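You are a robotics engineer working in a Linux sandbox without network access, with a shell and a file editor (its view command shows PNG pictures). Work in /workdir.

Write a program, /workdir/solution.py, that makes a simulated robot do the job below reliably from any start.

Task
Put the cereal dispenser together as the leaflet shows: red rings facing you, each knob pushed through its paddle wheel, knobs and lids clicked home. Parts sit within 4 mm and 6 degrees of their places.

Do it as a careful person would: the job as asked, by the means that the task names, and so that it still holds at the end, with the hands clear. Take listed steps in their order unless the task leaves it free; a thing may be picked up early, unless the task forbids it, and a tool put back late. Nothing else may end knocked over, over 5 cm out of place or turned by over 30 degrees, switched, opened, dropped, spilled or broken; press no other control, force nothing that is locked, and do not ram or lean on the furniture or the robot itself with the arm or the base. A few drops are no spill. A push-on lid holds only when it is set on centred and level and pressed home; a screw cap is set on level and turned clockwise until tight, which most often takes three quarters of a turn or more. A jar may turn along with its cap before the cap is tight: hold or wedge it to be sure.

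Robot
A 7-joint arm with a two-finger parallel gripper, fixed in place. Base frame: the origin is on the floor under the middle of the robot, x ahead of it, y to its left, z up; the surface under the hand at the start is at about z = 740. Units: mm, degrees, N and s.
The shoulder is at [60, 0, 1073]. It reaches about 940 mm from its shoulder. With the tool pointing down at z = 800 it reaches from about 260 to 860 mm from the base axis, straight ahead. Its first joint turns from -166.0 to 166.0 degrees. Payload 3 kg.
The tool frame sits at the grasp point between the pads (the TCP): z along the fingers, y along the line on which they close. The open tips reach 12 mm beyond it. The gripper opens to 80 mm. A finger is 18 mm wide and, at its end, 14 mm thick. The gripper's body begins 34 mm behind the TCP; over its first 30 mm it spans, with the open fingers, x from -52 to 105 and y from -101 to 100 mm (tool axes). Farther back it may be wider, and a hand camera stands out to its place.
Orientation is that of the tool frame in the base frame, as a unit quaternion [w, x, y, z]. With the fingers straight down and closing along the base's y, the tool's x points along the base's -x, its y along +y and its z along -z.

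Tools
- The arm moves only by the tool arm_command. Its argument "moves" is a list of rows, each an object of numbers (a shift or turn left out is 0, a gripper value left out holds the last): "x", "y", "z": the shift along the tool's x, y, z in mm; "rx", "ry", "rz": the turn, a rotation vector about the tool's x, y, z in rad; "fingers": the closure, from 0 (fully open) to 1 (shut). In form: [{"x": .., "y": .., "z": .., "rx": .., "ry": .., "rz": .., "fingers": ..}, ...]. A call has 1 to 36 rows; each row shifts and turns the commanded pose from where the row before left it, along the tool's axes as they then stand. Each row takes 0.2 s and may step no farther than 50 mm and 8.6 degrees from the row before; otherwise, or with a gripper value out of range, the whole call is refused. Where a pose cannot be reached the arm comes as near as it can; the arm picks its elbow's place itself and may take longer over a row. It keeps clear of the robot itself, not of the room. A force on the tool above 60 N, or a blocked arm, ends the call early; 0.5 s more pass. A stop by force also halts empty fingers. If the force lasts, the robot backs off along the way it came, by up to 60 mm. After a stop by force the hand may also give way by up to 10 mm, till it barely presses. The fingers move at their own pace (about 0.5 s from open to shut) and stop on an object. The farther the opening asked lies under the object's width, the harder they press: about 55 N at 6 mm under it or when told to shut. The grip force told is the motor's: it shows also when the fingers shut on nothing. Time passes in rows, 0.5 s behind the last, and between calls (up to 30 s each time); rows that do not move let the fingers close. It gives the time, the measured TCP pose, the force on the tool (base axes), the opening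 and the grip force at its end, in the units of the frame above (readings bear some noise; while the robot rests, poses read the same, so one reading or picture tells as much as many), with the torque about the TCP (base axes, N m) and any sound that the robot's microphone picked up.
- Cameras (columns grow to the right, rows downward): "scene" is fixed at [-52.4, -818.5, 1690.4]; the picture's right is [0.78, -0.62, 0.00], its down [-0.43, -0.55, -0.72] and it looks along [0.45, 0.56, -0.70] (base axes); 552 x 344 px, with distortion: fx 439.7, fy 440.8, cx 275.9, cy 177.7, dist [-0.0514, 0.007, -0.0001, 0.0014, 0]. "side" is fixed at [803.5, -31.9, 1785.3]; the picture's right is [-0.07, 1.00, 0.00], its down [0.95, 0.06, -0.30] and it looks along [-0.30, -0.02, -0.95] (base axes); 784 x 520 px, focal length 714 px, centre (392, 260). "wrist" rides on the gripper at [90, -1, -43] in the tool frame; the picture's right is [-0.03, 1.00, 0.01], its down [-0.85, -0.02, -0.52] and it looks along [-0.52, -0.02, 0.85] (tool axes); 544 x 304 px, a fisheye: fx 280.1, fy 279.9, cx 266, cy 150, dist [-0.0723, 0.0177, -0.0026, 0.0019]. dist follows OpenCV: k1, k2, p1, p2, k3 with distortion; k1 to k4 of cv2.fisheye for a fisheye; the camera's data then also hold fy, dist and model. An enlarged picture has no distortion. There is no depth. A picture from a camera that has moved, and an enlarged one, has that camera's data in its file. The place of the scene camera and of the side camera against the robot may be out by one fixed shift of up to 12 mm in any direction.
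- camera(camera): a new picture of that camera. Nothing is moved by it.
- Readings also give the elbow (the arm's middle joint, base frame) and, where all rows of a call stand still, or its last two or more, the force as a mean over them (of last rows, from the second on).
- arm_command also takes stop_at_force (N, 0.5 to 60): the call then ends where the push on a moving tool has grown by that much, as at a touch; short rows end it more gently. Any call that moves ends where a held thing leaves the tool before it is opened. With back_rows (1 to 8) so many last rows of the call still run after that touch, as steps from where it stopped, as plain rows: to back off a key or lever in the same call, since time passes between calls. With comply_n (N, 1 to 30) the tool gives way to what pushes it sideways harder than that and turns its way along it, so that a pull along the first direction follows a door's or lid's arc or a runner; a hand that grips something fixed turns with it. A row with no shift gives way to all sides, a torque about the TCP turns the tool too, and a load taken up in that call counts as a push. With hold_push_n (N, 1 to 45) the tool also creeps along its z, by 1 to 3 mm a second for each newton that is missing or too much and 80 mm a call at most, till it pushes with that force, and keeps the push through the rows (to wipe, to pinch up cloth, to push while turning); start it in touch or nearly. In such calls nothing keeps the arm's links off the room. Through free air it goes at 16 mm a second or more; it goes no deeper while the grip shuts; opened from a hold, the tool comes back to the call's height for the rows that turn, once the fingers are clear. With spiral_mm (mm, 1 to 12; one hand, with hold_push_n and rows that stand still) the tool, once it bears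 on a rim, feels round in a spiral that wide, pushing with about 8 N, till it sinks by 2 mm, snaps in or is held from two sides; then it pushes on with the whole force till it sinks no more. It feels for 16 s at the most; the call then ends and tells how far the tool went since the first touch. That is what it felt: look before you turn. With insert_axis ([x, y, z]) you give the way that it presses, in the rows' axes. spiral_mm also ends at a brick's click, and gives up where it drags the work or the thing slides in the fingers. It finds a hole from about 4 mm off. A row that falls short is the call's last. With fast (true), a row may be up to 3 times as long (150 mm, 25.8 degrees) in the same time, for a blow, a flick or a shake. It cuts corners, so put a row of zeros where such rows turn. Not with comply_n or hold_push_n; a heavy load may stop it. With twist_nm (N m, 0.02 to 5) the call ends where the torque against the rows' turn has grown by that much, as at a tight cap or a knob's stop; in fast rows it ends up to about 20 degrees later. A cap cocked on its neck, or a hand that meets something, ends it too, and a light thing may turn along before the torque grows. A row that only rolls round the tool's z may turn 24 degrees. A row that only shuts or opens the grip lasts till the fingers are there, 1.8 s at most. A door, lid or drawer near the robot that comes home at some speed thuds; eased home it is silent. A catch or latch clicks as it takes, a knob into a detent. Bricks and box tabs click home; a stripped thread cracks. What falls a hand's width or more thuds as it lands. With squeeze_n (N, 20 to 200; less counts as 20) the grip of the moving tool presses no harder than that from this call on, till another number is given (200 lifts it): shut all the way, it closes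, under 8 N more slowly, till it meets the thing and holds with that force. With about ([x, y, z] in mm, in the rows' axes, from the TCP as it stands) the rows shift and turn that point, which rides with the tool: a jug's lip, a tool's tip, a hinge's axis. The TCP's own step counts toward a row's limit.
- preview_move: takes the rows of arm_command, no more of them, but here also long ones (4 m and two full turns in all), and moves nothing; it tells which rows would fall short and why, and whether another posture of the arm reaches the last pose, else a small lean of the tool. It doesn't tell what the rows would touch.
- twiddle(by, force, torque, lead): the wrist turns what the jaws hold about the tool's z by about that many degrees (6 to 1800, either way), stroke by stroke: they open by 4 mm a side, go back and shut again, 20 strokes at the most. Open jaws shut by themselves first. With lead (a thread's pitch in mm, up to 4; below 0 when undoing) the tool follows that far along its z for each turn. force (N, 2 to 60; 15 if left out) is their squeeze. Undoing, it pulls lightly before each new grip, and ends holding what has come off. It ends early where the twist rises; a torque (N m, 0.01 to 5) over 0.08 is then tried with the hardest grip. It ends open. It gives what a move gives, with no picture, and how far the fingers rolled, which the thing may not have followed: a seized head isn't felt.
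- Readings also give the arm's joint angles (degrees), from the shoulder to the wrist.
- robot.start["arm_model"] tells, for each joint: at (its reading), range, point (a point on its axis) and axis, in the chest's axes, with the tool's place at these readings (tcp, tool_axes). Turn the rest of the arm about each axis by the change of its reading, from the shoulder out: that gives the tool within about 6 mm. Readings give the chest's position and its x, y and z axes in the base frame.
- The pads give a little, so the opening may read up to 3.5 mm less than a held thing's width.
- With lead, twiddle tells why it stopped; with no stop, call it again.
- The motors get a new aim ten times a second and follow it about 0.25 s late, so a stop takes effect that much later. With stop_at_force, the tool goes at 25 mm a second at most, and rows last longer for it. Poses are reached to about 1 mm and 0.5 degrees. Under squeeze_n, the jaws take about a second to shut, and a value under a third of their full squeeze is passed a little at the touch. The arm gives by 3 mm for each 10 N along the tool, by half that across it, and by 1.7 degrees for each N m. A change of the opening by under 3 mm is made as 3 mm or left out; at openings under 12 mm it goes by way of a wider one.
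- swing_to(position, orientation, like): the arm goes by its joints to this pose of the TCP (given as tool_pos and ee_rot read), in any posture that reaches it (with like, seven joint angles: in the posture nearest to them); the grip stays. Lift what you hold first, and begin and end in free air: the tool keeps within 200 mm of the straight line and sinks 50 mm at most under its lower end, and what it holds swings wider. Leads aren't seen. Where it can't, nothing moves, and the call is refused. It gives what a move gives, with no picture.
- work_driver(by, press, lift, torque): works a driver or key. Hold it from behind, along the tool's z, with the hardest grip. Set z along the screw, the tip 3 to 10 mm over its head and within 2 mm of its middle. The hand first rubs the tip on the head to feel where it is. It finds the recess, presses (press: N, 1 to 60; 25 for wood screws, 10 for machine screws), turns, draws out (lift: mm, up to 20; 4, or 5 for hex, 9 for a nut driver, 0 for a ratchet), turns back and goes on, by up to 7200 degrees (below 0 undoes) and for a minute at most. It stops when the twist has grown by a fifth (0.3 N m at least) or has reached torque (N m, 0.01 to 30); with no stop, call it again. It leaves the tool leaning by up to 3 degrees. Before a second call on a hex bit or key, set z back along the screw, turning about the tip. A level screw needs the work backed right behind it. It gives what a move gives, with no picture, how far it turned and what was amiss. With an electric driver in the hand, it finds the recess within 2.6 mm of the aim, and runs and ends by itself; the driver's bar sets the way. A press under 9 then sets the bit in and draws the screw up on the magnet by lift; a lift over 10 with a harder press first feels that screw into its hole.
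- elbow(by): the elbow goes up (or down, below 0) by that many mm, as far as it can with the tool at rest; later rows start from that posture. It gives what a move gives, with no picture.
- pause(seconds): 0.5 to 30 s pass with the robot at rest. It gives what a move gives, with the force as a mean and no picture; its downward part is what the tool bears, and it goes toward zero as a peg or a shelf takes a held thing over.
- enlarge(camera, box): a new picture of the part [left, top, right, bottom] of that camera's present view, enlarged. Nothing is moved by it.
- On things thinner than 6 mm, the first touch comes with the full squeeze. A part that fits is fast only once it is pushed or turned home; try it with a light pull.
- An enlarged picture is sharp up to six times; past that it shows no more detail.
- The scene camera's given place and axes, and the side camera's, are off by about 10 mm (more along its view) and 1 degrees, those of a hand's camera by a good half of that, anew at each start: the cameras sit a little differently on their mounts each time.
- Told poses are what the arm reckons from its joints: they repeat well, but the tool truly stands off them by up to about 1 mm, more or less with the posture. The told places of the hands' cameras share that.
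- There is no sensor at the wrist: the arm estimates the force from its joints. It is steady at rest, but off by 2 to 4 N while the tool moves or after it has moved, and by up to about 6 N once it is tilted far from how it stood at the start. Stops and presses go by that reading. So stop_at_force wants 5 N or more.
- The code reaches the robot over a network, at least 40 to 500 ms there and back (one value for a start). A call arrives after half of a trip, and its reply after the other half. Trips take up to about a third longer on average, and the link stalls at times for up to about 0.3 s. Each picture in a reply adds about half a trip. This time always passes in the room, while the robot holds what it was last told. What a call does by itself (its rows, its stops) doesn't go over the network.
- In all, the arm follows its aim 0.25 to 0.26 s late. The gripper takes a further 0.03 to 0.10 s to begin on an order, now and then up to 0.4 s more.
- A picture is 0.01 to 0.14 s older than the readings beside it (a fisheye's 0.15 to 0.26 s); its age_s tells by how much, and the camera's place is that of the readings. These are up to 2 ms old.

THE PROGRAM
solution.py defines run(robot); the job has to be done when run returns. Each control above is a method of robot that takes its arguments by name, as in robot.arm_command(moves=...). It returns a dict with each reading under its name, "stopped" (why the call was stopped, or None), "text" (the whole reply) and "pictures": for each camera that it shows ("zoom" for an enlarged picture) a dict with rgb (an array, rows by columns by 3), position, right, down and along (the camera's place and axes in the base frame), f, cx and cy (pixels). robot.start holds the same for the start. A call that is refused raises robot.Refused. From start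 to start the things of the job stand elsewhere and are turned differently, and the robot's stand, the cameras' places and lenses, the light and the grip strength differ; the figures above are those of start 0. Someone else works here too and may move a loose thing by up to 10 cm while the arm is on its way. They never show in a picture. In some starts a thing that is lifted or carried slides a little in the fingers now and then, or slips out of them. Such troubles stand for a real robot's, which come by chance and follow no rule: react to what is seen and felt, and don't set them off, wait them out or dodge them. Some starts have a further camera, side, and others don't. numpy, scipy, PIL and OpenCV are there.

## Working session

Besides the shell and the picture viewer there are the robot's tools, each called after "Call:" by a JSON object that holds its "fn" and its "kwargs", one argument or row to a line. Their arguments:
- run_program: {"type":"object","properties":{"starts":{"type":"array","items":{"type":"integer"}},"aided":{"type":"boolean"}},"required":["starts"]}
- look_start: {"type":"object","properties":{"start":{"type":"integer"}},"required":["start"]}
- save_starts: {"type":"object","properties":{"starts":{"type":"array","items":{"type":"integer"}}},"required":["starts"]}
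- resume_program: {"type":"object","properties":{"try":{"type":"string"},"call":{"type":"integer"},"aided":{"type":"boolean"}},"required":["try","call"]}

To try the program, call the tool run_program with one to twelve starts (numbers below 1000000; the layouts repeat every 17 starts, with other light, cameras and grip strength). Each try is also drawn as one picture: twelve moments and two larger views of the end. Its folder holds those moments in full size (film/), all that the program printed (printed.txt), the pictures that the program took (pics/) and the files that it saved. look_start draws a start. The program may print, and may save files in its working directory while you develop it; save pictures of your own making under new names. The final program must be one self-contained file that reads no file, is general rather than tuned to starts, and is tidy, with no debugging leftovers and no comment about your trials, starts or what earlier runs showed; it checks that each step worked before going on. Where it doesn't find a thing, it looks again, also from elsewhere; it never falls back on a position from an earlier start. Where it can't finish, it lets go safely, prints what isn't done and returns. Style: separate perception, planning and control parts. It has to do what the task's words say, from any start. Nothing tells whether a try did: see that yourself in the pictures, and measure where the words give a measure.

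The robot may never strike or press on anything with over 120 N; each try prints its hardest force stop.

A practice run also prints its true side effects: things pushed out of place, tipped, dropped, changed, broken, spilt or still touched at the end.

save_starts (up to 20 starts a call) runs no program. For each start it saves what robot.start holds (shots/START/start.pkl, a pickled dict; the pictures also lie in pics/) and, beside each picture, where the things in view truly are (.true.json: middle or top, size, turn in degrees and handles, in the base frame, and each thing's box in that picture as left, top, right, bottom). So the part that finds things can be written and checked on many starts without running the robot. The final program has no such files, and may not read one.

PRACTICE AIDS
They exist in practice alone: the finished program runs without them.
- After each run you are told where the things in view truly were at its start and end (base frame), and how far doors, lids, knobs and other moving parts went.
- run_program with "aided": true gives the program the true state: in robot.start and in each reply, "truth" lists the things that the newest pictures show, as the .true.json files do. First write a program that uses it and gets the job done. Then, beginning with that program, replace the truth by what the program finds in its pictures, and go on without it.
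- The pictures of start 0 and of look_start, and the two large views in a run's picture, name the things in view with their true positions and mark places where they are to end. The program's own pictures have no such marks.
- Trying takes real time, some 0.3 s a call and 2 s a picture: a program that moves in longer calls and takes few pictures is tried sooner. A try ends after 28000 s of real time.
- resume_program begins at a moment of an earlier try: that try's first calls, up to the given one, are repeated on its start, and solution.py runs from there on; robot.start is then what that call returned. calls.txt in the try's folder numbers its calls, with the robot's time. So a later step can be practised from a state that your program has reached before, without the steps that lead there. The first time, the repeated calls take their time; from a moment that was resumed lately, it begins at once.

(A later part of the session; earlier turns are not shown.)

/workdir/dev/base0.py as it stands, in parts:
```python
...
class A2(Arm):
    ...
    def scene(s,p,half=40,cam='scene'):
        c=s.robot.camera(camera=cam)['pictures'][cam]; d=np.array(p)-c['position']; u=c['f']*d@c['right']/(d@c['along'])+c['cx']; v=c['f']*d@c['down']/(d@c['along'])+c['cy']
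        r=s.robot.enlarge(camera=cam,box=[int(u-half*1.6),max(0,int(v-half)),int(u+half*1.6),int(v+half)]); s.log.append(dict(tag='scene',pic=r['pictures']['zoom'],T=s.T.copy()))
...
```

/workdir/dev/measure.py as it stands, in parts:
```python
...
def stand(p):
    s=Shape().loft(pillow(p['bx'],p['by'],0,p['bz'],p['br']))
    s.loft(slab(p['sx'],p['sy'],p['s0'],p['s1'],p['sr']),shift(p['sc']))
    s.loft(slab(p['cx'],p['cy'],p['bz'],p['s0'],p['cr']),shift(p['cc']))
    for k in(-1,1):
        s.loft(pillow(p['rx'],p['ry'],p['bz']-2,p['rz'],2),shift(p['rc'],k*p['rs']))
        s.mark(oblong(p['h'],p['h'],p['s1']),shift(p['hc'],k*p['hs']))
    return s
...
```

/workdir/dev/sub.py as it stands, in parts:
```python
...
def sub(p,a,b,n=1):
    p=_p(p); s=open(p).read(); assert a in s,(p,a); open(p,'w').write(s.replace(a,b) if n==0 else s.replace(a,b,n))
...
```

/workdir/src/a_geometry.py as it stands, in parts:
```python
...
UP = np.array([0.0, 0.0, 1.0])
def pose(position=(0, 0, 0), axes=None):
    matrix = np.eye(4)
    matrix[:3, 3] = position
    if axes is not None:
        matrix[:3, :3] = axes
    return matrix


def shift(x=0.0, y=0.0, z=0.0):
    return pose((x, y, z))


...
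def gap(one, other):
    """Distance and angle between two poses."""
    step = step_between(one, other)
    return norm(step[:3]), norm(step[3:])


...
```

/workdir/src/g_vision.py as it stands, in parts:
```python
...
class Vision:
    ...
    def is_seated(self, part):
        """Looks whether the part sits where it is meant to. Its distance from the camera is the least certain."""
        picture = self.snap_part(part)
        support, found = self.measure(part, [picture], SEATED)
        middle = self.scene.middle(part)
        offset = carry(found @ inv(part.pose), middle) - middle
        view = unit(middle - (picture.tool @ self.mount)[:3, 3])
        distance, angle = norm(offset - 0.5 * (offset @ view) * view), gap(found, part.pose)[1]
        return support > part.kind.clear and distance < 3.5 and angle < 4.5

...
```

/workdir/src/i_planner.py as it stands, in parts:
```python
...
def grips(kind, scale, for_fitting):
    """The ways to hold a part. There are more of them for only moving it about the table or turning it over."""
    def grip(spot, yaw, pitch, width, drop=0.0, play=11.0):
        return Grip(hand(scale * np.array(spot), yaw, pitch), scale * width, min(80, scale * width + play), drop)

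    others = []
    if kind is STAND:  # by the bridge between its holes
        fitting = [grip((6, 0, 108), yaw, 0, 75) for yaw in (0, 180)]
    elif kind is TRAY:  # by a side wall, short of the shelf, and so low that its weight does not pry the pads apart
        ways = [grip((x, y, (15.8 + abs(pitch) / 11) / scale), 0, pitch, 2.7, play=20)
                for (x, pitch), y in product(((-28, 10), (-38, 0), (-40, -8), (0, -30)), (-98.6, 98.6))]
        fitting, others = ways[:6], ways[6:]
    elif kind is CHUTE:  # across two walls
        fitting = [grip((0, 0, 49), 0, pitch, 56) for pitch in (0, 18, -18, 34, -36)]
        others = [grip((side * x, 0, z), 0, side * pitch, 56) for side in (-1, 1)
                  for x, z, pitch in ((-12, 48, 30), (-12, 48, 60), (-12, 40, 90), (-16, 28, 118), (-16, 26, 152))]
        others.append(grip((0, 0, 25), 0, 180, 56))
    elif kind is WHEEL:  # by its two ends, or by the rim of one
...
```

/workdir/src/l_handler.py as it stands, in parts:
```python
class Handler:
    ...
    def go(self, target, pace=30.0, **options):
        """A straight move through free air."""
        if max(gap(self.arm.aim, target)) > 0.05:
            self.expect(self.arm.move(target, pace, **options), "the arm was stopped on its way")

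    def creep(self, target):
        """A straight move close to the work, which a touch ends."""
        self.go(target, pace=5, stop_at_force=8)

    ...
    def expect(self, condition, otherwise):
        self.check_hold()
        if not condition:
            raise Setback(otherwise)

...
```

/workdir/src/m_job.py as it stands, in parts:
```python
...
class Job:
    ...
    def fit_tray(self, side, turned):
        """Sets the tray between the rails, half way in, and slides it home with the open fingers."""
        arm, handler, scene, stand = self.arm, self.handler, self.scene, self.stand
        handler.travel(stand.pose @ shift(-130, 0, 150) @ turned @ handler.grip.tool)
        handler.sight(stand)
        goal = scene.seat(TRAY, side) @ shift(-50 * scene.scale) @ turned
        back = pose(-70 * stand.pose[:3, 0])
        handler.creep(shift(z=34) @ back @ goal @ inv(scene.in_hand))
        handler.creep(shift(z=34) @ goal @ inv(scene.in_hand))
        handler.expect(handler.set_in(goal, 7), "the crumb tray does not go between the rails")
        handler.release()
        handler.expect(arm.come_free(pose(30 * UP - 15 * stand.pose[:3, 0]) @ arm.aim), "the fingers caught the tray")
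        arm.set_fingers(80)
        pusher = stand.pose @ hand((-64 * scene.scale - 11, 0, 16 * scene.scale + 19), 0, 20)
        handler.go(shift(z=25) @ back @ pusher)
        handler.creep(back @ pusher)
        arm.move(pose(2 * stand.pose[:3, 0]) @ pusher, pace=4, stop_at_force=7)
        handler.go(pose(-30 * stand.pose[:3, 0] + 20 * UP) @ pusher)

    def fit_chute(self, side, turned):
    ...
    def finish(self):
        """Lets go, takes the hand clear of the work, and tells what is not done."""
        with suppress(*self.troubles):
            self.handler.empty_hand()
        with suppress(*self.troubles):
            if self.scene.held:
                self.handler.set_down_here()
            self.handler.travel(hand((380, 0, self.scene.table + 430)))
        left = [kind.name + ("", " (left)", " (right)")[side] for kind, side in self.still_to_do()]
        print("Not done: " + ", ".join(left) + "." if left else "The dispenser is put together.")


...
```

```bash
cd /workdir && cat dev/tail.py | head -150; cat dev/show.sh dev/sum.sh dev/resume.py dev/sub.py; ls runs | tail -14
```

```text
# ---- development logging (not part of the final program)
import pickle, time, traceback, sys
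np.set_printoptions(precision=1, suppress=True, linewidth=200)
_L=[]; _PICS=[]; _JOB=[None]
def _log(*a): _L.append(' '.join(str(x) for x in a))
def _where():
    f=sys._getframe(2); n=[]
    while f:
        if isinstance(f.f_locals.get('self'),(Job,Handler)) and f.f_code.co_name not in('assemble','go','expect','<listcomp>','<genexpr>','_inst'): n.append(f.f_code.co_name)
        f=f.f_back
    return '/'.join(n[:2][::-1])
class _Robot:
    def __init__(s,r): s.r=r; s.start=r.start; s.Refused=r.Refused; s.n=0; s.q=None; s.truth=None
    def __getattr__(s,name):
        def call(**k):
            try: r=getattr(s.r,name)(**k); s.n+=1
            except s.Refused as e:
                _log('!! REFUSED',name,{a:np.round(b,2) for a,b in k.items() if a!='moves'},e,'from',s.q); raise
            s.q=r.get('joint angles',s.q)
            if r.get('pictures'): s.truth=r.get('truth')
            if name=='preview_move' and 'short' in r['text']: _log('   preview',r['text'][:150])
            if 'tool_pos' in r:
                extra=[l for l in r['text'].split('\n') if l and not l.startswith(('time','tool_pos','ee_rot','contact_f','torque','width','finger_f','joint','elbow','chest','mean','stops so'))]
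                if name!='pause' or extra or norm(r['contact_force'])>5:
                    _log(f"  {s.n} t{r['time']:.0f} {_where()} {name[:5]}",' '.join(f'{a[:4]}{b:.0f}' for a,b in k.items() if a not in('moves','position','orientation','like','seconds','insert_axis')),r['tool_pos'],'F',r['contact_force'],'w',r['width'],(f'q3={s.q[2]:.0f}' if abs(s.q[2])>15 else ''),' | '.join(e[:75] for e in extra))
            return r
        return call
_measure=Vision.measure
def _m(self,part,pictures,spread,frame=None):
    sup,found=_measure(self,part,pictures,spread,frame)
    if len(pictures)<=2 and not (sys._getframe(1).f_code.co_name=='track_held' and (spread is GRIPPED or spread is TWIRLED) and len(sys._getframe(1).f_locals['fits'])<12) and sys._getframe(1).f_code.co_name not in('track_stand','identify','candidates'):
      for p in pictures:
        cam=p.tool@self.mount; im=p.rgb[...,::-1].copy()
        for P,col in ((part.pose,(0,0,255)),(found,(0,255,255))):
            pl=self.scene.sized(inv(cam)@P); pts,_=Sight(p,part.kind.shape,None,self.scene.in_the_way(part,cam)).visible(pl,8*norm(pl[:3,3])/p.focal)
            for u in p.project(carry(pl,pts)): cv2.circle(im,tuple(np.rint(u*16).astype(int).tolist()),12,col,-1,cv2.LINE_AA,4)
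        i=len(_PICS); fr=part.pose if frame is None else frame
        cv2.putText(im,f'{i} {part.kind.name} {sup:.2f}',(5,20),0,.7,(0,255,255),2); cv2.imwrite(f'o{i:03d}.jpg',im)
        sc=self.scene
        _PICS.append(dict(data={k:v for k,v in p.data.items() if k!='rgb'},png=cv2.imencode('.png',p.rgb)[1],tool=p.tool,fingers=p.fingers,mount=self.mount,kind=part.kind.name,pose=part.pose,found=found,spread=spread,frame=frame,sup=sup,where=_where(),scale=sc.scale,table=sc.table,others=[(o.kind.name,o.pose,o.side) for o in sc.parts if o is not part],truth=self.robot.truth,held=part is sc.held))
      _log(f'    o{i} {part.kind.name}{"*" if part is sc.held else ""} sup {sup:.2f}',step_between(fr,found@inv(p.tool@sc.in_hand if part is sc.held else part.pose)@fr),'at',found[:3,3],f'{heading(found):.1f}')
    return sup,found
Vision.measure=_m
_identify=Vision.identify
def _id(self,part,pictures):
    before=part.pose; ok=_identify(self,part,pictures); lie,fr=self.scene.lie_of(part)
    if pictures: self.measure(part,pictures,(.01,.01,0,0,0,0)); _PICS[-1]['before']=before
    _log('   id',part.kind.name,ok,'lie',part.kind.lies.index(lie),f'lean {lean(fr):.0f} floor {fr[2,3]-self.scene.table:.0f}'); return ok
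Vision.identify=_id
_install=Job.install
def _inst(self,kind,side):
    _log('==',kind.name,side)
    return _install(self,kind,side)
Job.install=_inst
_te=table_end
def table_end(v,m):
    F=_te(v,m); _log('wall',round(heading(F),1),'robot',round(-inv(F)[1,3])); return F
_init=Setback.__init__
def _si(self,*a):
    _init(self,*a); _log('!! SETBACK',_where(),a[0])
    global PATIENCE
    if sum('not found' in l for l in _L)>=2: PATIENCE=0
Setback.__init__=_si
_run=run
def run(robot):
    t=time.process_time()
    robot=_Robot(robot)
    try: _run(robot)
    except Exception: _log(traceback.format_exc()); print(traceback.format_exc()[-90:])
    finally:
        _log('cpu',time.process_time()-t); open('log.txt','w').write('\n'.join(_L)+'\n')
        w=robot.start['pictures']['wrist']; pickle.dump(dict(pics=_PICS,whole=w),open('fits.pkl','wb'))
#!/bin/bash
# show.sh RUN NTH_SETBACK BEFORE [AFTER]
f=/workdir/runs/$1/log.txt; n=$(grep -n '^!! SET' $f | sed -n "$2p" | cut -d: -f1)
sed -n "$((n-$3)),$((n+${4:-0}))p" $f | sed 's/stopped in row/row/; s/the force on the tool changed.*/force/; s/the tool went since the first touch//; s/ arm_c//' | cut -c1-140
#!/bin/bash
# sum.sh RUNPREFIX
for d in /workdir/runs/$1*; do echo "-- $(basename $d) snaps $(grep -c 'heard: snap' $d/log.txt) thuds $(grep -c 'thud' $d/log.txt) last: $(grep '^==' $d/log.txt | tail -1) $(grep '^cpu' $d/log.txt | cut -c1-7)"; grep -n '^!!\|Error' $d/log.txt | sed 's/!! SETBACK //' | cut -c1-110 | head -${2:-6}; done
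# resume.py RUN OVERLAY_INDEX -> /tmp/x.py preloading the scene known at that picture (for resume_program)
exec(open('/workdir/dev/lib.py').read())
run,idx=sys.argv[1],int(sys.argv[2]); d=pickle.load(open(f'/workdir/runs/{run}/fits.pkl','rb'))['pics']
parts=lambda r:[(n,P.tolist(),s) for n,P,s in r['others']]+[(r['kind'],r['found'].tolist(),0 if r['kind']=='stand' else None)]
first=next(r for r in d if len(r['others'])==11); r=d[idx]
w=[l.split() for l in open(f'/workdir/runs/{run}/log.txt') if l.startswith('wall')][0]
st=pickle.load(open('/workdir/shots/0/start.pkl','rb'))
open('/tmp/x.py','w').write(f'''
_ji=Job.__init__
def _j(self,robot):
    robot.start=dict(robot.start,pictures=robot.camera(camera="wrist")["pictures"]); robot.start.setdefault("arm_model",{st["arm_model"]!r})
    _ji(self,robot); sc=self.scene; K={{k.name:k for k in KINDS}}
    sc.scale={r["scale"]}; sc.table={r["table"]}; self.vision.mount=np.array({r["mount"].tolist()}); sc.wall=turn("z",{w[1]})@shift(y={w[3]})
    sc.parts=[Part(K[n],np.array(P),s) for n,P,s in {parts(first)}]; sc.note_layout()
    sc.parts=[Part(K[n],np.array(P),s) for n,P,s in {parts(r)}]; self.stand=sc.of_kind(STAND)[0]
Job.__init__=_j
''')
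import os
def _p(p): return p if os.path.exists(p) else f'/workdir/src/{p}.py'
def sub(p,a,b,n=1):
    p=_p(p); s=open(p).read(); assert a in s,(p,a); open(p,'w').write(s.replace(a,b) if n==0 else s.replace(a,b,n))
def between(p,a,b,new):
    p=_p(p); s=open(p).read(); i=s.index(a); j=s.index(b,i+1); open(p,'w').write(s[:i]+new+s[j:])
062_start207
062_start208
063_start209
063_start210
063_start211
063_start212
063_start213
063_start214
063_start215
063_start216
063_start217
063_start218
063_start219
063_start220
```

```bash
cd /workdir && sed -n "$(grep -n '^== crumb' runs/063_start211/log.txt | head -1 | cut -d: -f1),+32p" runs/063_start211/log.txt | sed 's/stopped in row/row/; s/ arm_c//' | cut -c1-150; echo; for d in runs/06[123]_start*; do grep 'fit_tray arm_c stop7' -B1 $d/log.txt | awk '{print}' | sed 's/.*\[\([0-9.-]*\), \([0-9.-]*\), \([0-9.-]*\)\] F.*/\1 \2/' | tr '\n' ' ' | awk '{printf "%.1f ", sqrt(($1-$3)^2+($2-$4)^2)}'; done
```

```text
== crumb tray 0
  121 t210 fetch/pick  [385.3, -106.5, 1044.8] F [-0.8, -0.6, -1.3] w 80.0  
  122 t212 travel/swing swing  [487.7, 80.3, 843.7] F [-2.2, -0.1, -2.2] w 80.0  
    o22 crumb tray sup 0.38 [-0.6 -0.3  0.5  0.   0.   0.5] at [543.  179.3 743.8] 172.5
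  126 t215 fetch/pick  [487.6, 80.2, 843.8] F [-2.6, -0.4, -1.0] w 22.8  
  127 t218 pick/creep stop8 [489.8, 80.4, 799.9] F [-1.6, -0.4, 0.3] w 22.8  
    o23 crumb tray sup 0.37 [-0.2  1.5  0.   0.   0.  -0.4] at [543.  177.8 743.9] 172.1
  130 t223 fetch/pick stop8 [489.5, 79.1, 759.9] F [-0.6, -0.4, 0.0] w 22.8  row 14: the force on the tool changed by as much as was asked; t
  131 t224 fetch/pick  [489.5, 78.9, 759.7] F [-1.6, -0.6, 0.5] w 2.8  
  132 t225 pick/back_off  [488.9, 78.6, 804.6] F [-0.2, 0.8, -2.1] w 2.8  
  133 t226 fit_tray/travel  [489.4, 78.7, 834.3] F [-1.3, 0.2, -0.7] w 2.8  
  134 t229 travel/swing swing  [541.9, 49.7, 909.6] F [-0.2, 0.6, -1.2] w 2.8  
    o24 stand sup 0.46 [0.9 0.1 0.6 0.  0.  0. ] at [737.1  98.4 744.5] -17.4
  137 t235 fit_tray/creep stop8 [540.0, 50.4, 811.2] F [-0.6, -1.0, 0.2] w 2.8  
  138 t238 fit_tray/creep stop8 [606.1, 29.0, 811.0] F [-2.2, -0.1, -0.4] w 2.8  
  139 t239 fit_tray/set_in  [607.2, 29.1, 809.7] F [-1.5, 0.3, -0.8] w 2.8  
  140 t242 fit_tray/set_in stop12 comp3 [607.8, 29.4, 776.5] F [-3.5, -0.4, 5.6] w 2.8  
  141 t244 fit_tray/release  [607.8, 29.4, 776.5] F [-1.5, -0.5, 1.2] w 22.8  
  142 t245 install/fit_tray  [593.1, 34.8, 804.7] F [-1.5, 1.2, 0.5] w 22.8  
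  143 t246 install/fit_tray  [593.3, 34.7, 804.6] F [-1.5, 1.3, 0.6] w 80.0  
  144 t248 install/fit_tray  [595.9, 142.1, 805.0] F [-0.9, 0.3, 0.7] w 80.0 q3=-25 
  145 t250 fit_tray/creep stop8 [594.8, 142.3, 780.4] F [-0.5, -0.2, 0.1] w 80.0 q3=-23 
  146 t254 install/fit_tray stop7 [657.1, 122.5, 780.0] F [-3.0, -0.4, -0.5] w 80.0 q3=-17 row 18: the force on the tool changed by as much as was ask
  147 t255 install/fit_tray  [633.1, 130.8, 799.5] F [-0.9, -0.9, -0.4] w 80.0 q3=-20 
  148 t257 install/back_off  [619.7, 134.9, 837.5] F [-2.7, -0.2, 1.2] w 80.0 q3=-23 
  149 t258 travel/swing swing  [620.3, 135.0, 883.5] F [-0.8, -0.1, -0.2] w 80.0  
  150 t259 install  [620.1, 135.2, 883.0] F [-1.3, 0.3, 0.0] w 80.0  
    o25 crumb tray sup 0.57 [-1.4  0.4 -1.   0.1  0.  -0.2] at [725.7 102.4 760.6] -17.5
== chute -1
  153 t263 fetch/pick  [620.1, 135.2, 883.0] F [-1.4, 0.3, 0.0] w 80.0  
  154 t265 travel/swing swing  [545.7, 341.4, 880.8] F [-2.5, -1.7, -0.8] w 80.0  
    o26 chute sup 0.84 [-0.2  0.5 -0.   0.   0.   0. ] at [545.6 340.7 743.8] 1.6
  158 t268 fetch/pick  [545.6, 340.8, 880.9] F [-2.8, -0.6, 0.1] w 71.1  

69.0 65.8 65.5 69.9 65.3 65.8 68.8 66.0 66.2 67.2 71.5 66.9 66.0 69.7 66.2 71.0 71.7 65.0 67.4 66.8 67.0 16.6 65.4 70.5 66.5 68.2 65.7 67.6 67.0 69.6 65.4 67.9 
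```

```bash
cd /workdir && cat > /tmp/e.py <<'EOF'
exec(open('/workdir/dev/sub.py').read())
sub('i_planner','(15.8 + abs(pitch) / 11)','(14.5 + abs(pitch) / 11)')
sub('m_job','''        back = pose(-70 * stand.pose[:3, 0])
        handler.creep(shift(z=34) @ back @ goal @ inv(scene.in_hand))
        handler.creep(shift(z=34) @ goal @ inv(scene.in_hand))
''','''        back, under_shelf = pose(-70 * stand.pose[:3, 0]), shift(z=56 * scene.scale) @ goal @ inv(scene.in_hand)
        handler.creep(back @ under_shelf)
        handler.creep(under_shelf)
''')
sub('m_job','''        handler.go(pose(-30 * stand.pose[:3, 0] + 20 * UP) @ pusher)
''','''        went_home = gap(arm.pose, pusher)[0] < 9
        handler.go(pose(-26 * stand.pose[:3, 0] + 20 * UP) @ arm.aim)
        handler.expect(went_home, "the crumb tray does not slide home")
''')
EOF
python3 /tmp/e.py; grep -h 'crumb tray sup' runs/06[123]_*/log.txt | grep -v 'sup 0.[0-9]* \[[-0-9. ]* 0\.  *0\.  *[-0-9.]* *\]' | awk '{print $5}' | sort -n | tr '\n' ' '; sed -n "$(grep -n '^== crumb' runs/063_start210/log.txt | tail -1 | cut -d: -f1),+36p" runs/063_start210/log.txt | sed 's/stopped in row/row/; s/ arm_c//' | cut -c1-130
```

```text
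0.29 0.42 0.42 0.44 0.47 0.47 0.48 0.48 0.49 0.49 0.51 0.51 0.51 0.51 0.51 0.51 0.51 0.52 0.53 0.54 0.54 0.55 0.55 0.55 0.56 0.56 0.57 0.57 0.57 0.58 0.58 0.59 == crumb tray 0
  226 t363 fetch/pick  [360.6, -104.6, 1025.3] F [1.3, 0.6, -2.5] w 79.8  
  227 t365 travel/swing swing  [483.9, -81.7, 836.5] F [-0.2, 0.1, -0.2] w 79.8  
    o49 crumb tray sup 0.36 [ 0.6 -0.3 -0.7  0.   0.  -0.5] at [515.9  12.1 735. ] 1.9
  231 t368 fetch/pick  [483.8, -81.9, 836.8] F [-0.1, -0.1, -0.2] w 22.8  
  232 t370 pick/creep stop8 [484.1, -81.9, 790.9] F [2.0, 2.5, -1.4] w 22.8  
    o50 crumb tray sup 0.40 [-0.4 -0.2  0.1  0.   0.  -0.2] at [515.5  12.  735. ] 1.7
  235 t375 fetch/pick stop8 [482.5, -81.4, 750.6] F [0.6, 1.6, -1.6] w 22.8  
  236 t376 fetch/pick  [482.4, -81.9, 750.6] F [-0.7, 2.3, -0.1] w 2.8  
  237 t378 pick/back_off  [482.3, -81.7, 794.7] F [1.9, -0.1, -6.4] w 3.8  
  238 t379 travel/swing swing  [522.5, -71.9, 901.3] F [1.3, -0.4, -6.7] w 5.2  
  239 t380 fit_tray/sight pause  [523.0, -72.2, 901.4] F [1.5, -1.1, -6.9] w 5.2  
    o51 stand sup 0.58 [0.3 0.2 0.2 0.  0.  0.1] at [700.8  -6.  736. ] -8.9
  241 t385 fit_tray/creep stop8 [526.6, -73.0, 800.7] F [0.9, 1.3, -5.8] w 5.2  
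  242 t389 fit_tray/creep stop8 [595.5, -83.8, 800.9] F [-0.8, -0.5, -3.5] w 7.7  
  243 t390 fit_tray/set_in  [595.9, -83.3, 799.4] F [-1.4, 0.3, -3.0] w 7.7  
  244 t393 fit_tray/set_in stop12 comp3 [595.9, -83.3, 767.7] F [-3.4, 1.3, 4.8] w 8.0  
  245 t395 fit_tray/release  [594.6, -83.6, 768.0] F [1.2, -1.3, -0.8] w 22.4  
  246 t396 install/fit_tray  [581.7, -80.3, 794.5] F [1.0, 1.1, -3.9] w 22.4  
  247 t397 install/fit_tray  [581.8, -80.3, 794.4] F [1.3, 0.9, -3.8] w 80.1  
  248 t399 install/fit_tray  [561.4, 16.4, 793.8] F [2.7, 1.9, -1.6] w 80.1  
  249 t400 fit_tray/creep stop8 [561.9, 15.5, 769.6] F [0.5, 0.7, -3.8] w 80.1  
  250 t402 install/fit_tray stop7 [578.4, 13.3, 770.2] F [0.7, -0.2, -0.5] w 80.1  row 6: the force on the tool changed by as much
  251 t403 install/fit_tray  [601.0, 9.7, 789.0] F [1.4, -0.1, -3.1] w 80.1  
  252 t405 install/back_off  [586.5, 11.3, 826.5] F [0.1, 0.7, -3.1] w 80.1  
  253 t406 travel/swing swing  [587.7, 11.7, 872.6] F [0.5, 0.6, -2.2] w 80.1  
  254 t407 install  [587.6, 11.4, 872.8] F [0.5, -0.4, -1.1] w 80.1  
    o52 crumb tray sup 0.29 [-0.7  2.1 -1.5  0.4  1.7 -1. ] at [691.2  -2.4 749.4] -9.8
== chute -1
  257 t411 fetch/pick  [587.6, 11.4, 872.8] F [0.5, -0.4, -1.1] w 80.1  
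  258 t413 travel/swing swing  [497.0, 170.5, 866.6] F [2.1, 0.5, -2.2] w 80.1  
    o53 chute sup 0.84 [ 0.4  0.3 -0.8  0.   0.   0.1] at [497.7 170.4 735.2] 16.0
  262 t415 fetch/pick  [497.4, 169.6, 866.3] F [2.3, 0.7, -1.4] w 63.0  
  263 t418 pick/creep stop8 [497.3, 170.0, 821.1] F [1.6, 0.2, -2.4] w 63.0  
    o54 chute sup 0.83 [-0.2  0.2  0.2  0.   0.   0. ] at [497.4 170.5 735.4] 16.0
  266 t423 fetch/pick stop8 [497.5, 169.6, 781.5] F [0.7, 0.2, -1.7] w 63.0  
  267 t424 fetch/pick  [497.4, 169.6, 781.5] F [0.5, 0.3, -1.6] w 52.5  
```

```bash
cd /workdir && cat > /tmp/e.py <<'EOF'
exec(open('/workdir/dev/sub.py').read())
sub('g_vision','return support > part.kind.clear and distance < 3.5 and angle < 4.5','return support > max(part.kind.clear, 0.35) and distance < 3.5 and angle < 4.5')
EOF
python3 /tmp/e.py; for s in 217 218 220; do echo "--- $s"; grep -m1 'stand sup' runs/063_start$s/log.txt; grep '^wall' runs/063_start$s/log.txt; dev/show.sh 063_start$s 1 8 1; done; dev/sum.sh 063_start220 20; ls runs/063_start220 | grep -v '^o[0-9]'
```

```text
--- 217
    o24 stand sup 0.42 [0.5 0.3 0.5 0.  0.  0. ] at [595.2  79.4 738.4] -5.4
wall -4.5 robot 639
    o42 paddle wheel sup 0.80 [-0.1  0.2  0.7  0.   0.  -0. ] at [505.3 341.  768.5] 149.5
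  224 t370 fetch/pick  [505.2, 341.1, 874.0] F [0.3, 1.7, -0.1] w 57.6  
  225 t373 pick/creep stop8 [505.2, 341.4, 830.3] F [0.4, 2.2, -0.1] w 57.6  
    o43 paddle wheel sup 0.84 [ 0.2  0.1 -0.   0.   0.   0.1] at [505.1 341.  768.4] 149.6
  228 t378 fetch/pick stop8 [505.1, 341.5, 789.3] F [0.4, 0.5, -0.2] w 57.6  
  229 t380 fetch/pick  [505.1, 341.3, 789.0] F [0.4, 0.5, -0.3] w 46.3  
  230 t381 pick/back_off  [505.0, 341.2, 834.5] F [0.3, 1.8, -1.4] w 46.3  
  231 t384 bring/travel  [553.1, 337.9, 984.3] F [-1.0, 2.0, -1.2] w 0.0  heard: thud | row 6: the held thing left the tool; the commanded p
!! SETBACK travel/check_hold the paddle wheel slipped out of the fingers
  232 t385 empty_hand  [553.0, 337.9, 984.2] F [-0.8, 2.1, -0.8] w 58.1  
--- 218
    o22 stand sup 0.70 [-0.2  0.  -0.1  0.   0.  -0.1] at [779.   69.9 737.5] -163.4
wall 10.5 robot 488
  128 t238 pick/back_off  [773.1, 68.1, 885.8] F [0.8, 1.6, -14.8] w 71.3  
  129 t240 travel/swing swing  [668.0, 36.7, 901.1] F [3.2, 0.4, -14.0] w 71.3  
  130 t245 travel/swing swing  [679.1, 38.9, 900.5] F [1.2, 1.1, -13.3] w 71.3  
  131 t247 travel/swing swing  [784.7, 71.6, 900.7] F [-1.6, 0.5, -14.7] w 71.3  
  133 t249 turn_stand/put_down pause  [784.7, 71.6, 901.1] F [-1.7, 0.4, -14.8] w 71.3  
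    o24 stand* sup 0.66 [-0.2  0.2 -0.3 -0.1 -0.2  0.1] at [779.2  69.8 799. ] 16.8
    o25 stand* sup 0.66 [-0.1  0.1 -0.3 -0.1 -0.2  0.1] at [779.2  69.8 799. ] 16.8
  135 t252 put_down/creep stop8 [784.8, 71.6, 874.7] F [1.2, 2.3, 1.3] w 71.1  row 7: force
!! SETBACK put_down/creep the arm was stopped on its way
  136 t254 empty_hand/back_off  [784.3, 71.5, 917.9] F [1.9, -0.8, 0.8] w 0.0  
--- 220
    o24 stand sup 0.32 [-1.9 -0.5 -0.1  0.   0.  -0. ] at [ 560.4 -120.   740.7] -8.0
wall -7.5 robot 477
== wing knob 1
  292 t509 fetch/pick  [573.9, -61.2, 1012.3] F [-0.3, -0.6, 1.1] w 80.1  
  293 t513 travel/swing swing  [360.2, -239.1, 898.7] F [-0.1, 0.2, 2.0] w 80.1  
  294 t516 hover/travel stop12 [360.4, -239.6, 838.3] F [0.6, -0.7, 1.8] w 80.1  
    o62 wing knob sup 0.58 [-0.4  0.4  1.5  0.   0.   0.1] at [ 337.  -224.6  749.6] -12.2
  298 t520 fetch/pick  [360.2, -239.6, 838.4] F [0.5, -0.5, 1.7] w 56.0  
  299 t523 pick/creep stop8 [338.6, -224.9, 794.4] F [0.1, -0.4, 2.2] w 56.0  
    o63 wing knob sup 0.12 [ 2.7  0.3 -0.5  0.   0.  -0.7] at [ 339.7 -224.9  749.1] -12.8
!! SETBACK pick/sight the wing knob is not where it was
  302 t526 empty_hand  [338.6, -224.9, 794.5] F [0.3, -0.4, 2.1] w 59.9  
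-- 063_start220 snaps 2 thuds 1 last: == hopper 1 cpu 349
234:pick/sight the wing knob is not where it was
340:travel/check_hold the hopper slipped out of the fingers
439:install/fetch the hopper cannot be reached
591:take_stock/find_parts not found: hopper
746:take_stock/find_parts not found: hopper
calls.txt
film
film.png
fits.pkl
log.txt
pics
printed.txt
solution.py
```

```bash
cd /workdir && dev/sum.sh 063_start217 20;  dev/sum.sh 063_start218 20; for s in 217 218 220; do f=runs/063_start$s/log.txt; n=$(grep -n 'hopper slipped' $f | head -1 | cut -d: -f1); sed -n "$((n-8)),$((n))p" $f | sed 's/stopped in row/row/; s/ arm_c//' | cut -c1-130; done; sed -n 128,145p runs/063_start218/log.txt | head -0; dev/show.sh 063_start218 1 0 6
```

```text
-- 063_start217 snaps 2 thuds 2 last: == hopper 1 cpu 504
170:travel/check_hold the paddle wheel slipped out of the fingers
430:swing/check_hold the hopper slipped out of the fingers
585:take_stock/find_parts not found: hopper
694:install/fetch the hopper cannot be reached
802:install/fetch the hopper cannot be reached
951:take_stock/find_parts not found: hopper
-- 063_start218 snaps 2 thuds 0 last: == hopper 1 cpu 295
83:put_down/creep the arm was stopped on its way
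85:back_off/check_hold the stand slipped out of the fingers
385:pick/sight the hopper is not where it was
427:swing/check_hold the hopper slipped out of the fingers
470:install/fetch the hopper cannot be reached
472:empty_hand/back_off the arm was stopped on its way
507:install/fetch the hopper cannot be reached
509:empty_hand/back_off the arm was stopped on its way
544:install/fetch the hopper cannot be reached
546:empty_hand/back_off the arm was stopped on its way
581:install/fetch the hopper cannot be reached
583:empty_hand/back_off the arm was stopped on its way
618:install/fetch the hopper cannot be reached
620:empty_hand/back_off the arm was stopped on its way
  537 t896 fetch/pick  [679.0, 452.6, 941.2] F [-0.6, 0.5, -0.6] w 17.0  
  538 t899 pick/creep stop8 [680.1, 452.1, 896.1] F [1.3, 1.2, 0.5] w 17.0  
    o114 hopper sup 0.66 [ 0.3  0.9 -1.6  0.   0.  -0.3] at [695.  491.9 736.1] 68.2
  541 t904 fetch/pick stop8 [679.0, 452.8, 854.5] F [-0.4, 1.2, 1.7] w 17.0  
  542 t905 fetch/pick  [679.1, 452.9, 854.6] F [-0.4, 0.6, 1.2] w 2.9  
  543 t906 pick/back_off  [678.7, 452.4, 899.5] F [0.3, 1.9, -3.1] w 2.9  
  544 t908 bring/travel  [673.6, 386.3, 898.7] F [0.1, 2.2, -1.7] w 2.9  
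  545 t911 travel/swing swing  [669.6, 280.0, 1030.8] F [-0.4, -0.3, 2.4] w 0.0  heard: thud | stopped: the held thing left the to
!! SETBACK swing/check_hold the hopper slipped out of the fingers
    o127 hopper sup 0.69 [-0.2  0.1 -0.   0.   0.  -0.1] at [664.4 443.7 737.4] 29.1
  529 t950 fetch/pick  [683.9, 409.1, 934.3] F [-0.2, -0.1, 1.9] w 16.6  
  530 t953 pick/creep stop8 [684.2, 409.5, 889.6] F [-0.2, 1.4, 3.1] w 16.6  
    o128 hopper sup 0.63 [-0.1  0.2 -0.1  0.   0.  -0.1] at [664.2 443.9 737.3] 28.9
  533 t959 fetch/pick stop8 [683.9, 409.7, 848.6] F [0.5, 0.4, 2.2] w 16.6  
  534 t960 fetch/pick  [684.0, 409.7, 848.6] F [0.4, 0.0, 2.2] w 3.0  
  535 t961 pick/back_off  [684.1, 409.5, 893.3] F [1.1, -0.9, -0.7] w 3.0  
  536 t964 travel/swing swing  [718.2, 363.4, 929.3] F [1.7, -3.9, 2.6] w 0.0  stopped: the held thing left the tool; the commande
!! SETBACK swing/check_hold the hopper slipped out of the fingers
    o93 hopper sup 0.43 [ 0.2 -0.7 -0.1  0.   0.  -0. ] at [654.8 152.1 740.8] -6.8
  421 t764 fetch/pick  [648.9, 108.4, 952.3] F [0.2, 0.6, 1.7] w 17.1  
  422 t766 pick/creep stop8 [649.1, 107.8, 907.1] F [-0.6, -0.5, 0.8] w 17.1  
    o94 hopper sup 0.48 [-0.1 -0.2 -0.   0.   0.  -0.1] at [654.6 151.9 740.8] -6.8
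  425 t772 fetch/pick stop8 [649.3, 107.4, 866.7] F [-1.2, -0.2, 1.6] w 17.1  
  426 t773 fetch/pick  [649.3, 107.4, 867.0] F [-1.0, -0.4, 1.9] w 3.1  
  427 t775 pick/back_off  [649.2, 108.0, 911.7] F [0.0, -1.1, -1.3] w 3.1  
  428 t777 bring/travel  [648.9, 107.3, 1061.8] F [0.0, -0.9, 0.2] w 0.0  heard: thud | row 5: the held thing left the tool; the c
!! SETBACK travel/check_hold the hopper slipped out of the fingers
!! SETBACK put_down/creep the arm was stopped on its way
  136 t254 empty_hand/back_off  [784.3, 71.5, 917.9] F [1.9, -0.8, 0.8] w 0.0  
!! SETBACK back_off/check_hold the stand slipped out of the fingers
  137 t257 empty_hand  [784.3, 71.9, 995.0] F [0.3, 1.3, 0.0] w 0.0  
  138 t258 take_stock/find_stand_again  [784.3, 71.9, 995.1] F [0.2, 1.5, 0.1] w 80.0  
  139 t260 travel/swing swing  [639.3, 24.0, 1106.8] F [0.2, 2.3, 1.9] w 80.0  
    o26 stand sup 0.64 [-0.1  0.3  0.   0.   0.   0.1] at [773.6  68.6 737.6] 17.4
```

```bash
cd /workdir && sed -n 341,470p runs/063_start220/log.txt | sed 's/stopped in row/row/; s/ arm_c//; s/ F \[[^]]*\]//' | grep -v 'travel/swing swing  \[[^]]*\] w [0-9.]*  $' | grep -v 'look_at/travel.*w [0-9.]*  $' | cut -c1-130
```

```text
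  429 t779 empty_hand  [649.0, 107.3, 1061.8] w 17.1  
  430 t780 empty_hand/back_off  [648.8, 107.4, 1101.8] w 17.1  
  431 t781 empty_hand  [648.7, 107.4, 1101.7] w 17.1  
  432 t783 take_stock/find_stand_again  [648.7, 107.4, 1101.7] w 80.1  
    o95 stand sup 0.42 [0.3 0.4 0.  0.  0.  0.1] at [ 562.7 -118.5  740.7] -7.9
    o97 hopper sup 0.46 [ 0. -0.  0.  0.  0.  0.] at [703.8 284.8 740.4] 66.7
   id hopper True lie 0 lean 0 floor -0
    o99 hopper sup 0.20 [ 0. -0.  0. -0.  0. -0.] at [657.1  88.6 786.7] 143.4
   id hopper False lie 1 lean 0 floor -0
    o101 lid sup 0.61 [ 0. -0.  0.  0.  0.  0.] at [ 358.9 -406.1  739.4] -3.5
   id lid True lie 0 lean 0 floor -1
    o103 lid sup 0.67 [ 0. -0.  0.  0.  0. -0.] at [ 562.7 -383.3  740.4] -10.4
   id lid True lie 0 lean 0 floor -0
  467 t847 find_parts/survey  [462.9, -353.8, 1034.2] w 14.0  
    o105 hopper sup 0.27 [ 0. -0.  0.  0.  0. -0.] at [ 661.5 -400.3  786.7] 169.7
   id hopper False lie 1 lean 0 floor -0
    o107 hopper sup 0.28 [ 0.  0. -0.  0.  0. -0.] at [247.8  72.6 787. ] 82.4
   id hopper False lie 1 lean 0 floor -0
    o109 hopper sup 0.27 [ 0. -0.  0. -0.  0.  0.] at [ 496.6 -553.1  886.4] -97.5
   id hopper False lie 2 lean 0 floor -1
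    o111 hopper sup 0.39 [ 0.  0.  0.  0.  0. -0.] at [542.9 -10.4 805.2] -98.0
   id hopper True lie 1 lean 0 floor 18
    o113 hopper sup 0.38 [ 0. -0.  0.  0.  0. -0.] at [ 519.7 -171.6  806. ] 81.8
   id hopper True lie 1 lean 0 floor 19
== hopper -1
  536 t992 fetch/pick  [460.6, -92.1, 1034.0] w 80.1  
  538 t998 hover/travel stop12 [685.8, 243.5, 952.8] w 80.1  
    o114 hopper sup 0.48 [-0.4  0.3  0.4  0.   0.  -0.2] at [703.4 284.5 740.9] 66.5
  542 t1003 fetch/pick  [686.0, 243.1, 951.8] w 17.1  
  543 t1005 pick/creep stop8 [685.3, 244.0, 906.9] w 17.1  
    o115 hopper sup 0.47 [-0.2 -0.3 -0.3  0.   0.  -0. ] at [703.6 284.2 740.6] 66.5
  546 t1011 fetch/pick stop8 [685.4, 244.5, 865.9] w 17.1  
  547 t1012 fetch/pick  [685.3, 244.6, 866.2] w 3.1  
  548 t1014 pick/back_off  [684.9, 244.0, 911.0] w 3.1  
  549 t1016 bring/travel  [685.3, 243.9, 1031.2] w 3.1  
  550 t1017 bring/travel  [678.0, 190.7, 1031.8] w 3.1  
    o116 chute sup 0.73 [ 0.1 -0.2  0.2  0.   0.  -0. ] at [ 557.  -180.1  843.6] -8.0
    o117 hopper* sup 0.48 [-0.1  0.2  0.4  0.4  0.4  0.2] at [ 556.4 -111.2  953.9] 81.9
    o118 hopper* sup 0.50 [-0.5  0.1  1.5  0.2  0.4 -0. ] at [ 556.7 -111.   953.1] 82.1
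  555 t1026 lower/creep stop8 [549.2, -224.0, 1079.9] w 3.1  
  556 t1029 hold_at/creep stop8 [549.8, -223.1, 1041.8] w 3.1  
    o119 hopper* sup 0.48 [-0.2 -0.   0.3 -0.1 -0.  -0.2] at [ 557.4 -179.4  915.8] 82.1
    o120 hopper* sup 0.48 [-0.3 -0.2  0.8 -0.3 -0.  -0.2] at [ 557.5 -179.2  915.4] 82.2
  559 t1032 hold_at/creep stop8 [549.8, -223.3, 1042.1] w 3.1  
  560 t1033 lower/set_in  [549.2, -224.4, 1040.2] w 3.1  
  561 t1035 lower/set_in stop12 comp3 [549.9, -224.3, 1026.0] w 3.1  
  562 t1037 fit_hopper/release  [549.9, -224.3, 1026.0] w 17.1  
  563 t1038 install/back_off  [549.0, -224.0, 1063.9] w 17.1  
  564 t1040 hover/travel  [549.3, -224.2, 1094.2] w 17.1  
  566 t1042 install  [549.5, -224.2, 1110.8] w 80.1  
    o121 hopper sup 0.42 [-1.1  0.1  0.9  0.1  0.5  0.1] at [ 556.  -179.8  901.2] -7.9
== hopper 1
!! SETBACK install/fetch the hopper cannot be reached
  569 t1046 empty_hand/back_off  [549.5, -224.6, 1150.8] w 80.1  
  570 t1048 empty_hand  [549.5, -224.6, 1150.8] w 80.1  
  571 t1049 take_stock/find_stand_again  [549.5, -224.6, 1150.8] w 80.1  
    o122 stand sup 0.39 [ 0.1 -0.   0.   0.   0.   0.1] at [ 562.4 -119.   740.7] -8.1
    o123 hopper sup 0.43 [-2.1 -0.7  0.4 -0.7  1.4  0.1] at [ 554.3 -181.   900.8] -8.1
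    o125 lid sup 0.61 [0. 0. 0. 0. 0. 0.] at [ 359.  -406.2  739.8] -3.5
   id lid True lie 0 lean 0 floor -1
    o127 lid sup 0.69 [ 0. -0.  0.  0.  0.  0.] at [ 562.7 -383.5  739.8] -10.4
   id lid True lie 0 lean 0 floor -1
  591 t1084 find_parts/survey  [463.1, -353.5, 1034.3] w 14.0  
```

```bash
cd /workdir && for d in runs/0[456]*_start*; do f=$d/log.txt; [ -f $f ] || continue; grep -B1 'slipped' $f | grep -v '^--' | paste - - | sed 's/.*\] F/F/; s/.*the \([a-z ]*\) slipped.*/\1/' | tr '\n' ',' | sed "s|^\(.\)|$(basename $d) \1|"; grep -q slipped $f && echo " => $(tail -1 $d/printed.txt | cut -c1-28)"; done | sed 's/_start/:/; s/The dispenser is put togethe/OK/; s/paddle //g; s/wing //g' | tail -62 | paste - - | column -t -s$'\t' | cut -c1-170
```

```text
bash: column: command not found
```

```bash
cd /workdir && sed -n '470,$p' runs/063_start220/log.txt | grep 'stopp\|row [0-9]\|heard\|^!!\|hopper sup.* 90[0-9]\.[0-9]\]\|stand sup\|REFUSED' | cut -c1-170 | head -20;  sed -n '470,$p' runs/063_start220/log.txt | grep 'hopper sup' | sed 's/\[[^]]*\] at//' | awk '{printf "%s;", $0}' | sed 's/  */ /g; s/hopper sup//g' | cut -c1-2500
```

```text
!! SETBACK take_stock/find_parts not found: hopper
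    o158 stand sup 0.25 [-0.4 -0.1  0.   0.   0.   0.2] at [ 562.  -119.5  740.7] -7.8
    o159 stand sup 0.26 [-1.2  0.6  0.   0.   0.   0.5] at [ 562.3 -119.9  740.7] -7.9
    o161 hopper sup 0.28 [ 2.8  0.4  1.  -1.1  0.3  0.3] at [ 559.5 -181.5  901.4] -7.7
    o162 hopper sup 0.20 [ 2.3  1.9  4.6  1.3  0.2 -1.4] at [ 559.2 -180.   904.9] -9.4
!! SETBACK take_stock/find_parts not found: hopper
 o129  0.30 [ 583.1 -286.4 786.8] -99.0; o131  0.42 [254.6 156.8 740.7] -7.5; o133  0.27 [ 489.9 -501.9 787. ] -97.1; o135  0.25 [226. 331.8 785.6] -97.4; o137  0.32 [ 471.1 -650.1 787. ] 82.4; o139  0.26 [ 491.7 -502.5 785.6] -97.5; o141  0.18 [281.9 297.8 787.1] -148.3; o143  0.20 [241.7 339.7 787. ] -97.6; o145  0.28 [ 371.7 -391.3 887.7] -93.6; o147  0.26 [ 550.3 -560. 886.6] -98.0; o149  0.23 [201.4 167.9 787. ] 82.9; o151  0.31 [ 179. -240.5 741.3] -7.5; o153  0.27 [ 371.2 -391.3 886.9] 176.6; o155  0.34 [250.8 -41.5 740.4] 82.7; o157  0.27 [567.3 87.7 786.8] 143.7; o160  0.17 [ 554.6 -182.4 895.9] -10.5; o161  0.28 [ 559.5 -181.5 901.4] -7.7; o162  0.20 [ 559.2 -180. 904.9] -9.4; o164  0.26 [ 544.8 -187.8 920.3] -6.8; o170  0.33 [246.9 -70.6 740.2] 82.6; o172  0.28 [248.2 72.6 787. ] 82.7; o174  0.25 [ 562.6 -385.6 885.9] 169.7; o176  0.27 [ 491.8 -501.9 787. ] -98.0; o178  0.28 [ 495.9 -550.5 887. ] -97.5; o180  0.26 [ 491.4 -502.3 787.4] -97.8; o182  0.18 [281.2 328. 787.2] -131.4; o184  0.23 [268.2 301.2 787.1] -97.6; o186  0.25 [ 670.7 -404.3 787. ] 168.5; o188  0.23 [266.5 193.2 786.7] -97.6; o190  0.23 [201.2 167.8 787. ] 82.7; o192  0.52 [ 505.2 -110.9 813.8] 10.9; o194  0.28 [ 370.8 -391.4 887. ] -93.5; o196  0.27 [486.4 147. 886.9] -126.3; o198  0.32 [250.7 -40.7 740.6] 82.7;
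```

```bash
cd /workdir && a=$(grep -n ' o123 ' runs/063_start220/log.txt | cut -d: -f1); b=$(grep -n ' o158 ' runs/063_start220/log.txt | cut -d: -f1); sed -n "$a,${b}p" runs/063_start220/log.txt | grep -v ' id \| sup ' | sed 's/ F \[[^]]*\]//; s/ t[0-9]* [a-z_/]* / /; s/ w [0-9.]*//; s/\.[0-9]//g; s/arm_c/L/; s/swing/S/; s/stop12//; s/[][,]//g' | tr -s ' ' | tr '\n' ';' | cut -c1-3000; ls runs/063_start220/pics | wc -l; ls runs/063_start220/film; sed -n 600,602p runs/063_start220/calls.txt | cut -c1-400
```

```text
 579 S 378 -303 1034 ; 582 S 269 -352 1034 ; 585 S 553 -244 1094 ; 588 S 462 -353 1034 ; 591 L 463 -353 1034 ; 592 L 462 -353 1094 ; 593 S 616 198 1095 ; 594 L 619 218 1095 ; 597 L 616 197 1095 ; 598 S 468 159 1095 ; 601 S 338 148 1088 ; 604 S 356 -115 1083 ; 607 S 313 -314 1095 ; 610 S 470 -310 1095 ; 613 S 449 219 1096 ; 614 L 455 261 1096 ; 617 L 450 218 1095 ; 618 S 629 195 1095 ; 619 L 633 237 1095 ; 622 L 628 196 1095 ; 623 S 781 175 1100 ; 624 L 785 211 1100 ; 627 L 780 175 1100 ; 628 S 593 -272 1094 ; 631 S 523 -368 1034 ; 634 L 524 -368 1085 ; 635 S 317 156 1085 ; 636 L 318 155 1024 ; 639 S 310 176 1024 ; 642 L 310 176 1085 ; 643 S 490 -451 1084 ; 644 L 490 -452 1060 ; 647 S 401 -491 1060 ; 650 S 200 252 1034 ; 651 L 208 306 1033 ; 654 L 201 252 1034 ; 655 S 269 243 1023 ; 656 L 270 259 1023 ; 659 L 270 258 1053 ; 660 L 268 243 1053 ; 661 S 499 -493 1053 ; 662 L 499 -492 1034 ; 665 S 410 -529 1034 ; 668 L 410 -529 1034 ; 669 S 686 189 1155 ; 670 L 694 261 1155 ; 673 L 685 188 1155 ; 674 S 514 206 1096 ; 677 S 311 172 1095 ; 680 S 345 -126 1076 ; 683 S 244 -424 1095 ; 686 S 458 -426 1095 ; 689 S 450 219 1096 ; 690 L 455 261 1095 ; 693 L 450 219 1095 ; 694 S 629 195 1095 ; 695 L 634 238 1096 ; 698 L 628 195 1095 ; 699 S 779 176 1101 ; 700 L 785 211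 1099 ; 703 L 780 175 1099 ; 704 S 491 -449 1060 ; 707 S 402 -489 1060 ; 710 S 173 256 1034 ; 711 L 181 322 1034 ; 714 L 172 256 1033 ; 715 S 243 246 1022 ; 716 L 247 280 1023 ; 719 L 243 246 1022 ; 720 S 201 253 1060 ; 721 L 205 280 1060 ; 724 L 202 252 1060 ; 725 S 277 242 1042 ; 726 L 278 252 1042 ; 729 L 277 243 1042 ; 730 S 378 -321 1060 ; 733 S 291 -360 1060 ; 736 S 603 -502 1034 ; 739 S 518 -547 1034 ; 742 L 518 -547 1034 ; 743 S 568 168 1095 ; 746 S 463 130 1096 ; 749 S 359 104 1092 ; 752 S 365 -53 1095 ; 755 S 392 -212 1095 ; 758 S 500 -205 1095 ; 761 S 450 220 1095 ; 762 L 455 261 1095 ; 765 L 450 219 1095 ; 766 S 628 196 1095 ; 767 L 634 237 1095 ; 770 L 629 195 1095 ; 771 S 780 175 1100 ; 772 L 785 211 1100 ; 775 L 650 175 1303 ; 776 S 192 253 1304 ; 777 L 197 286 1304 ; 778 L 196 286 1034 ; 781 L 192 253 1034 ; 782 S 270 243 1016 ; 783 L 271 259 1016 ; 786 L 270 242 1016 ; 787 S 231 -295 1000 ; 790 S 233 -271 1005 ; 793 S 376 -326 1061 ; 796 S 289 -365 1061 ; 799 S 345 -16 989 ; 802 S 348 12 989 ; 805 S 432 216 1060 ; 808 S 434 121 1060 ;!! SETBACK take_stock/find_parts not found: hopper; 811 L 434 121 1060 ; 812 L 433 120 1100 ; 813 L 433 120 1100 ; 814 L 433 120 1100 ; 815 S 415 -95 1112 ;
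546
00_0s.png
01_48s.png
02_107s.png
03_183s.png
04_294s.png
05_463s.png
06_754s.png
07_932s.png
08_1164s.png
09_1435s.png
10_1768s.png
11_2067s.png
600 1097.5 s camera
601 1099.3 s swing_to
602 1100.6 s pause
```

```bash
cd /workdir && for d in runs/0[456]*_start*; do f=$d/log.txt; [ -f $f ] || continue; grep 'slipped' $f | sed 's/.*the \([a-z ]*\) slipped.*/\1/' | tr '\n' ',' | sed "s|^\(.\)|$(basename $d) \1|"; grep -q slipped $f && echo " => $(tail -1 $d/printed.txt | cut -c1-22)"; done | sed 's/_start/:/; s/The dispenser is put t/OK/; s/paddle //g; s/wing //g' | tail -62 | tr '\n' ';'
```

```text
040:119 lid, => Not done: lid (right).;040:120 hopper, => Not done: hopper (left;040:131 lid,lid, => OK;052:139 crumb tray,lid, => OK;052:142 wheel, => OK;055:145 crumb tray, => OK;055:147 chute, => OK;055:148 lid, => OK;056:159 knob,knob, => OK;056:161 crumb tray,crumb tray,crumb tray,crumb tray,crumb tray, => Not done: crumb tray, ;056:163 hopper, => OK;057:167 chute,knob, => OK;057:168 stand,knob, => OK;058:173 knob, => OK;058:174 lid,lid, => OK;058:175 knob, => OK;058:179 lid, => OK;059:181 knob, => Not done: knob (r;059:184 chute, => OK;059:185 wheel,wheel,hopper, => Not done: hopper (righ;059:187 knob, => OK;059:188 chute, => OK;061:191 wheel, => OK;061:192 wheel,lid, => OK;061:195 knob, => Not done: knob (r;061:200 hopper, => OK;062:185 wheel,lid,lid, => OK;062:195 lid, => OK;062:208 wheel,knob, => OK;063:210 crumb tray,knob, => OK;063:212 wheel, => OK;063:217 wheel,hopper, => Not done: hopper (left;063:218 stand,hopper, => Not done: hopper (left;063:220 hopper, => Not done: hopper (righ;
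```

```bash
cd /workdir; ls runs/063_start220/pics | grep -v json | grep wrist | tail -42 | tr '\n' ' '; grep -n 'camera' runs/063_start220/calls.txt | tail -34 | awk '{printf "%s:%s ", $1,$2}'; cat mont.py
```

```text
656_wrist.png 659_wrist.png 662_wrist.png 665_wrist.png 668_wrist.png 672_wrist.png 677_wrist.png 682_wrist.png 730_wrist.png 734_wrist.png 737_wrist.png 740_wrist.png 743_wrist.png 746_wrist.png 750_wrist.png 755_wrist.png 761_wrist.png 805_wrist.png 808_wrist.png 811_wrist.png 814_wrist.png 817_wrist.png 820_wrist.png 824_wrist.png 830_wrist.png 835_wrist.png 879_wrist.png 883_wrist.png 916_wrist.png 920_wrist.png 924_wrist.png 927_wrist.png 930_wrist.png 933_wrist.png 936_wrist.png 940_wrist.png 945_wrist.png 951_wrist.png 986_wrist.png 991_wrist.png 995_wrist.png 998_wrist.png 769:769:1440.4 774:774:1448.4 817:817:1559.3 821:821:1566.7 853:853:1625.8 857:857:1631.9 861:861:1637.0 864:864:1640.6 867:867:1645.1 870:870:1649.1 873:873:1652.8 877:877:1660.3 882:882:1668.2 887:887:1676.1 922:922:1760.6 926:926:1769.7 930:930:1775.5 933:933:1779.5 936:936:1784.1 939:939:1788.4 942:942:1792.8 946:946:1801.3 951:951:1809.3 956:956:1818.2 999:999:1917.3 1002:1002:1921.4 1005:1005:1925.1 1008:1008:1928.8 1011:1011:1932.6 1014:1014:1936.4 1017:1017:1940.0 1021:1021:1947.3 1026:1026:1955.0 1031:1031:1963.1 import sys
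from PIL import Image
out,nc=sys.argv[1],int(sys.argv[2]); fs=sys.argv[3:]
sc=1
if fs[0].startswith('x'): sc=float(fs[0][1:]); fs=fs[1:]
ims=[Image.open(f).convert('RGB') for f in fs]
ims=[i.resize((int(i.width*sc),int(i.height*sc)),Image.LANCZOS) for i in ims]
w=max(i.width for i in ims);h=max(i.height for i in ims)
nr=(len(ims)+nc-1)//nc
M=Image.new('RGB',(w*nc,h*nr))
for j,im in enumerate(ims): M.paste(im,((j%nc)*w,(j//nc)*h))
M.save(out)
```

```bash
cd /workdir && P=runs/063_start220/pics; python3 mont.py /tmp/m.png 4 x0.6 $P/{662,665,668,682,740,743,746,761,814,817,820,835}_wrist.png
```

```text
(no output)
```

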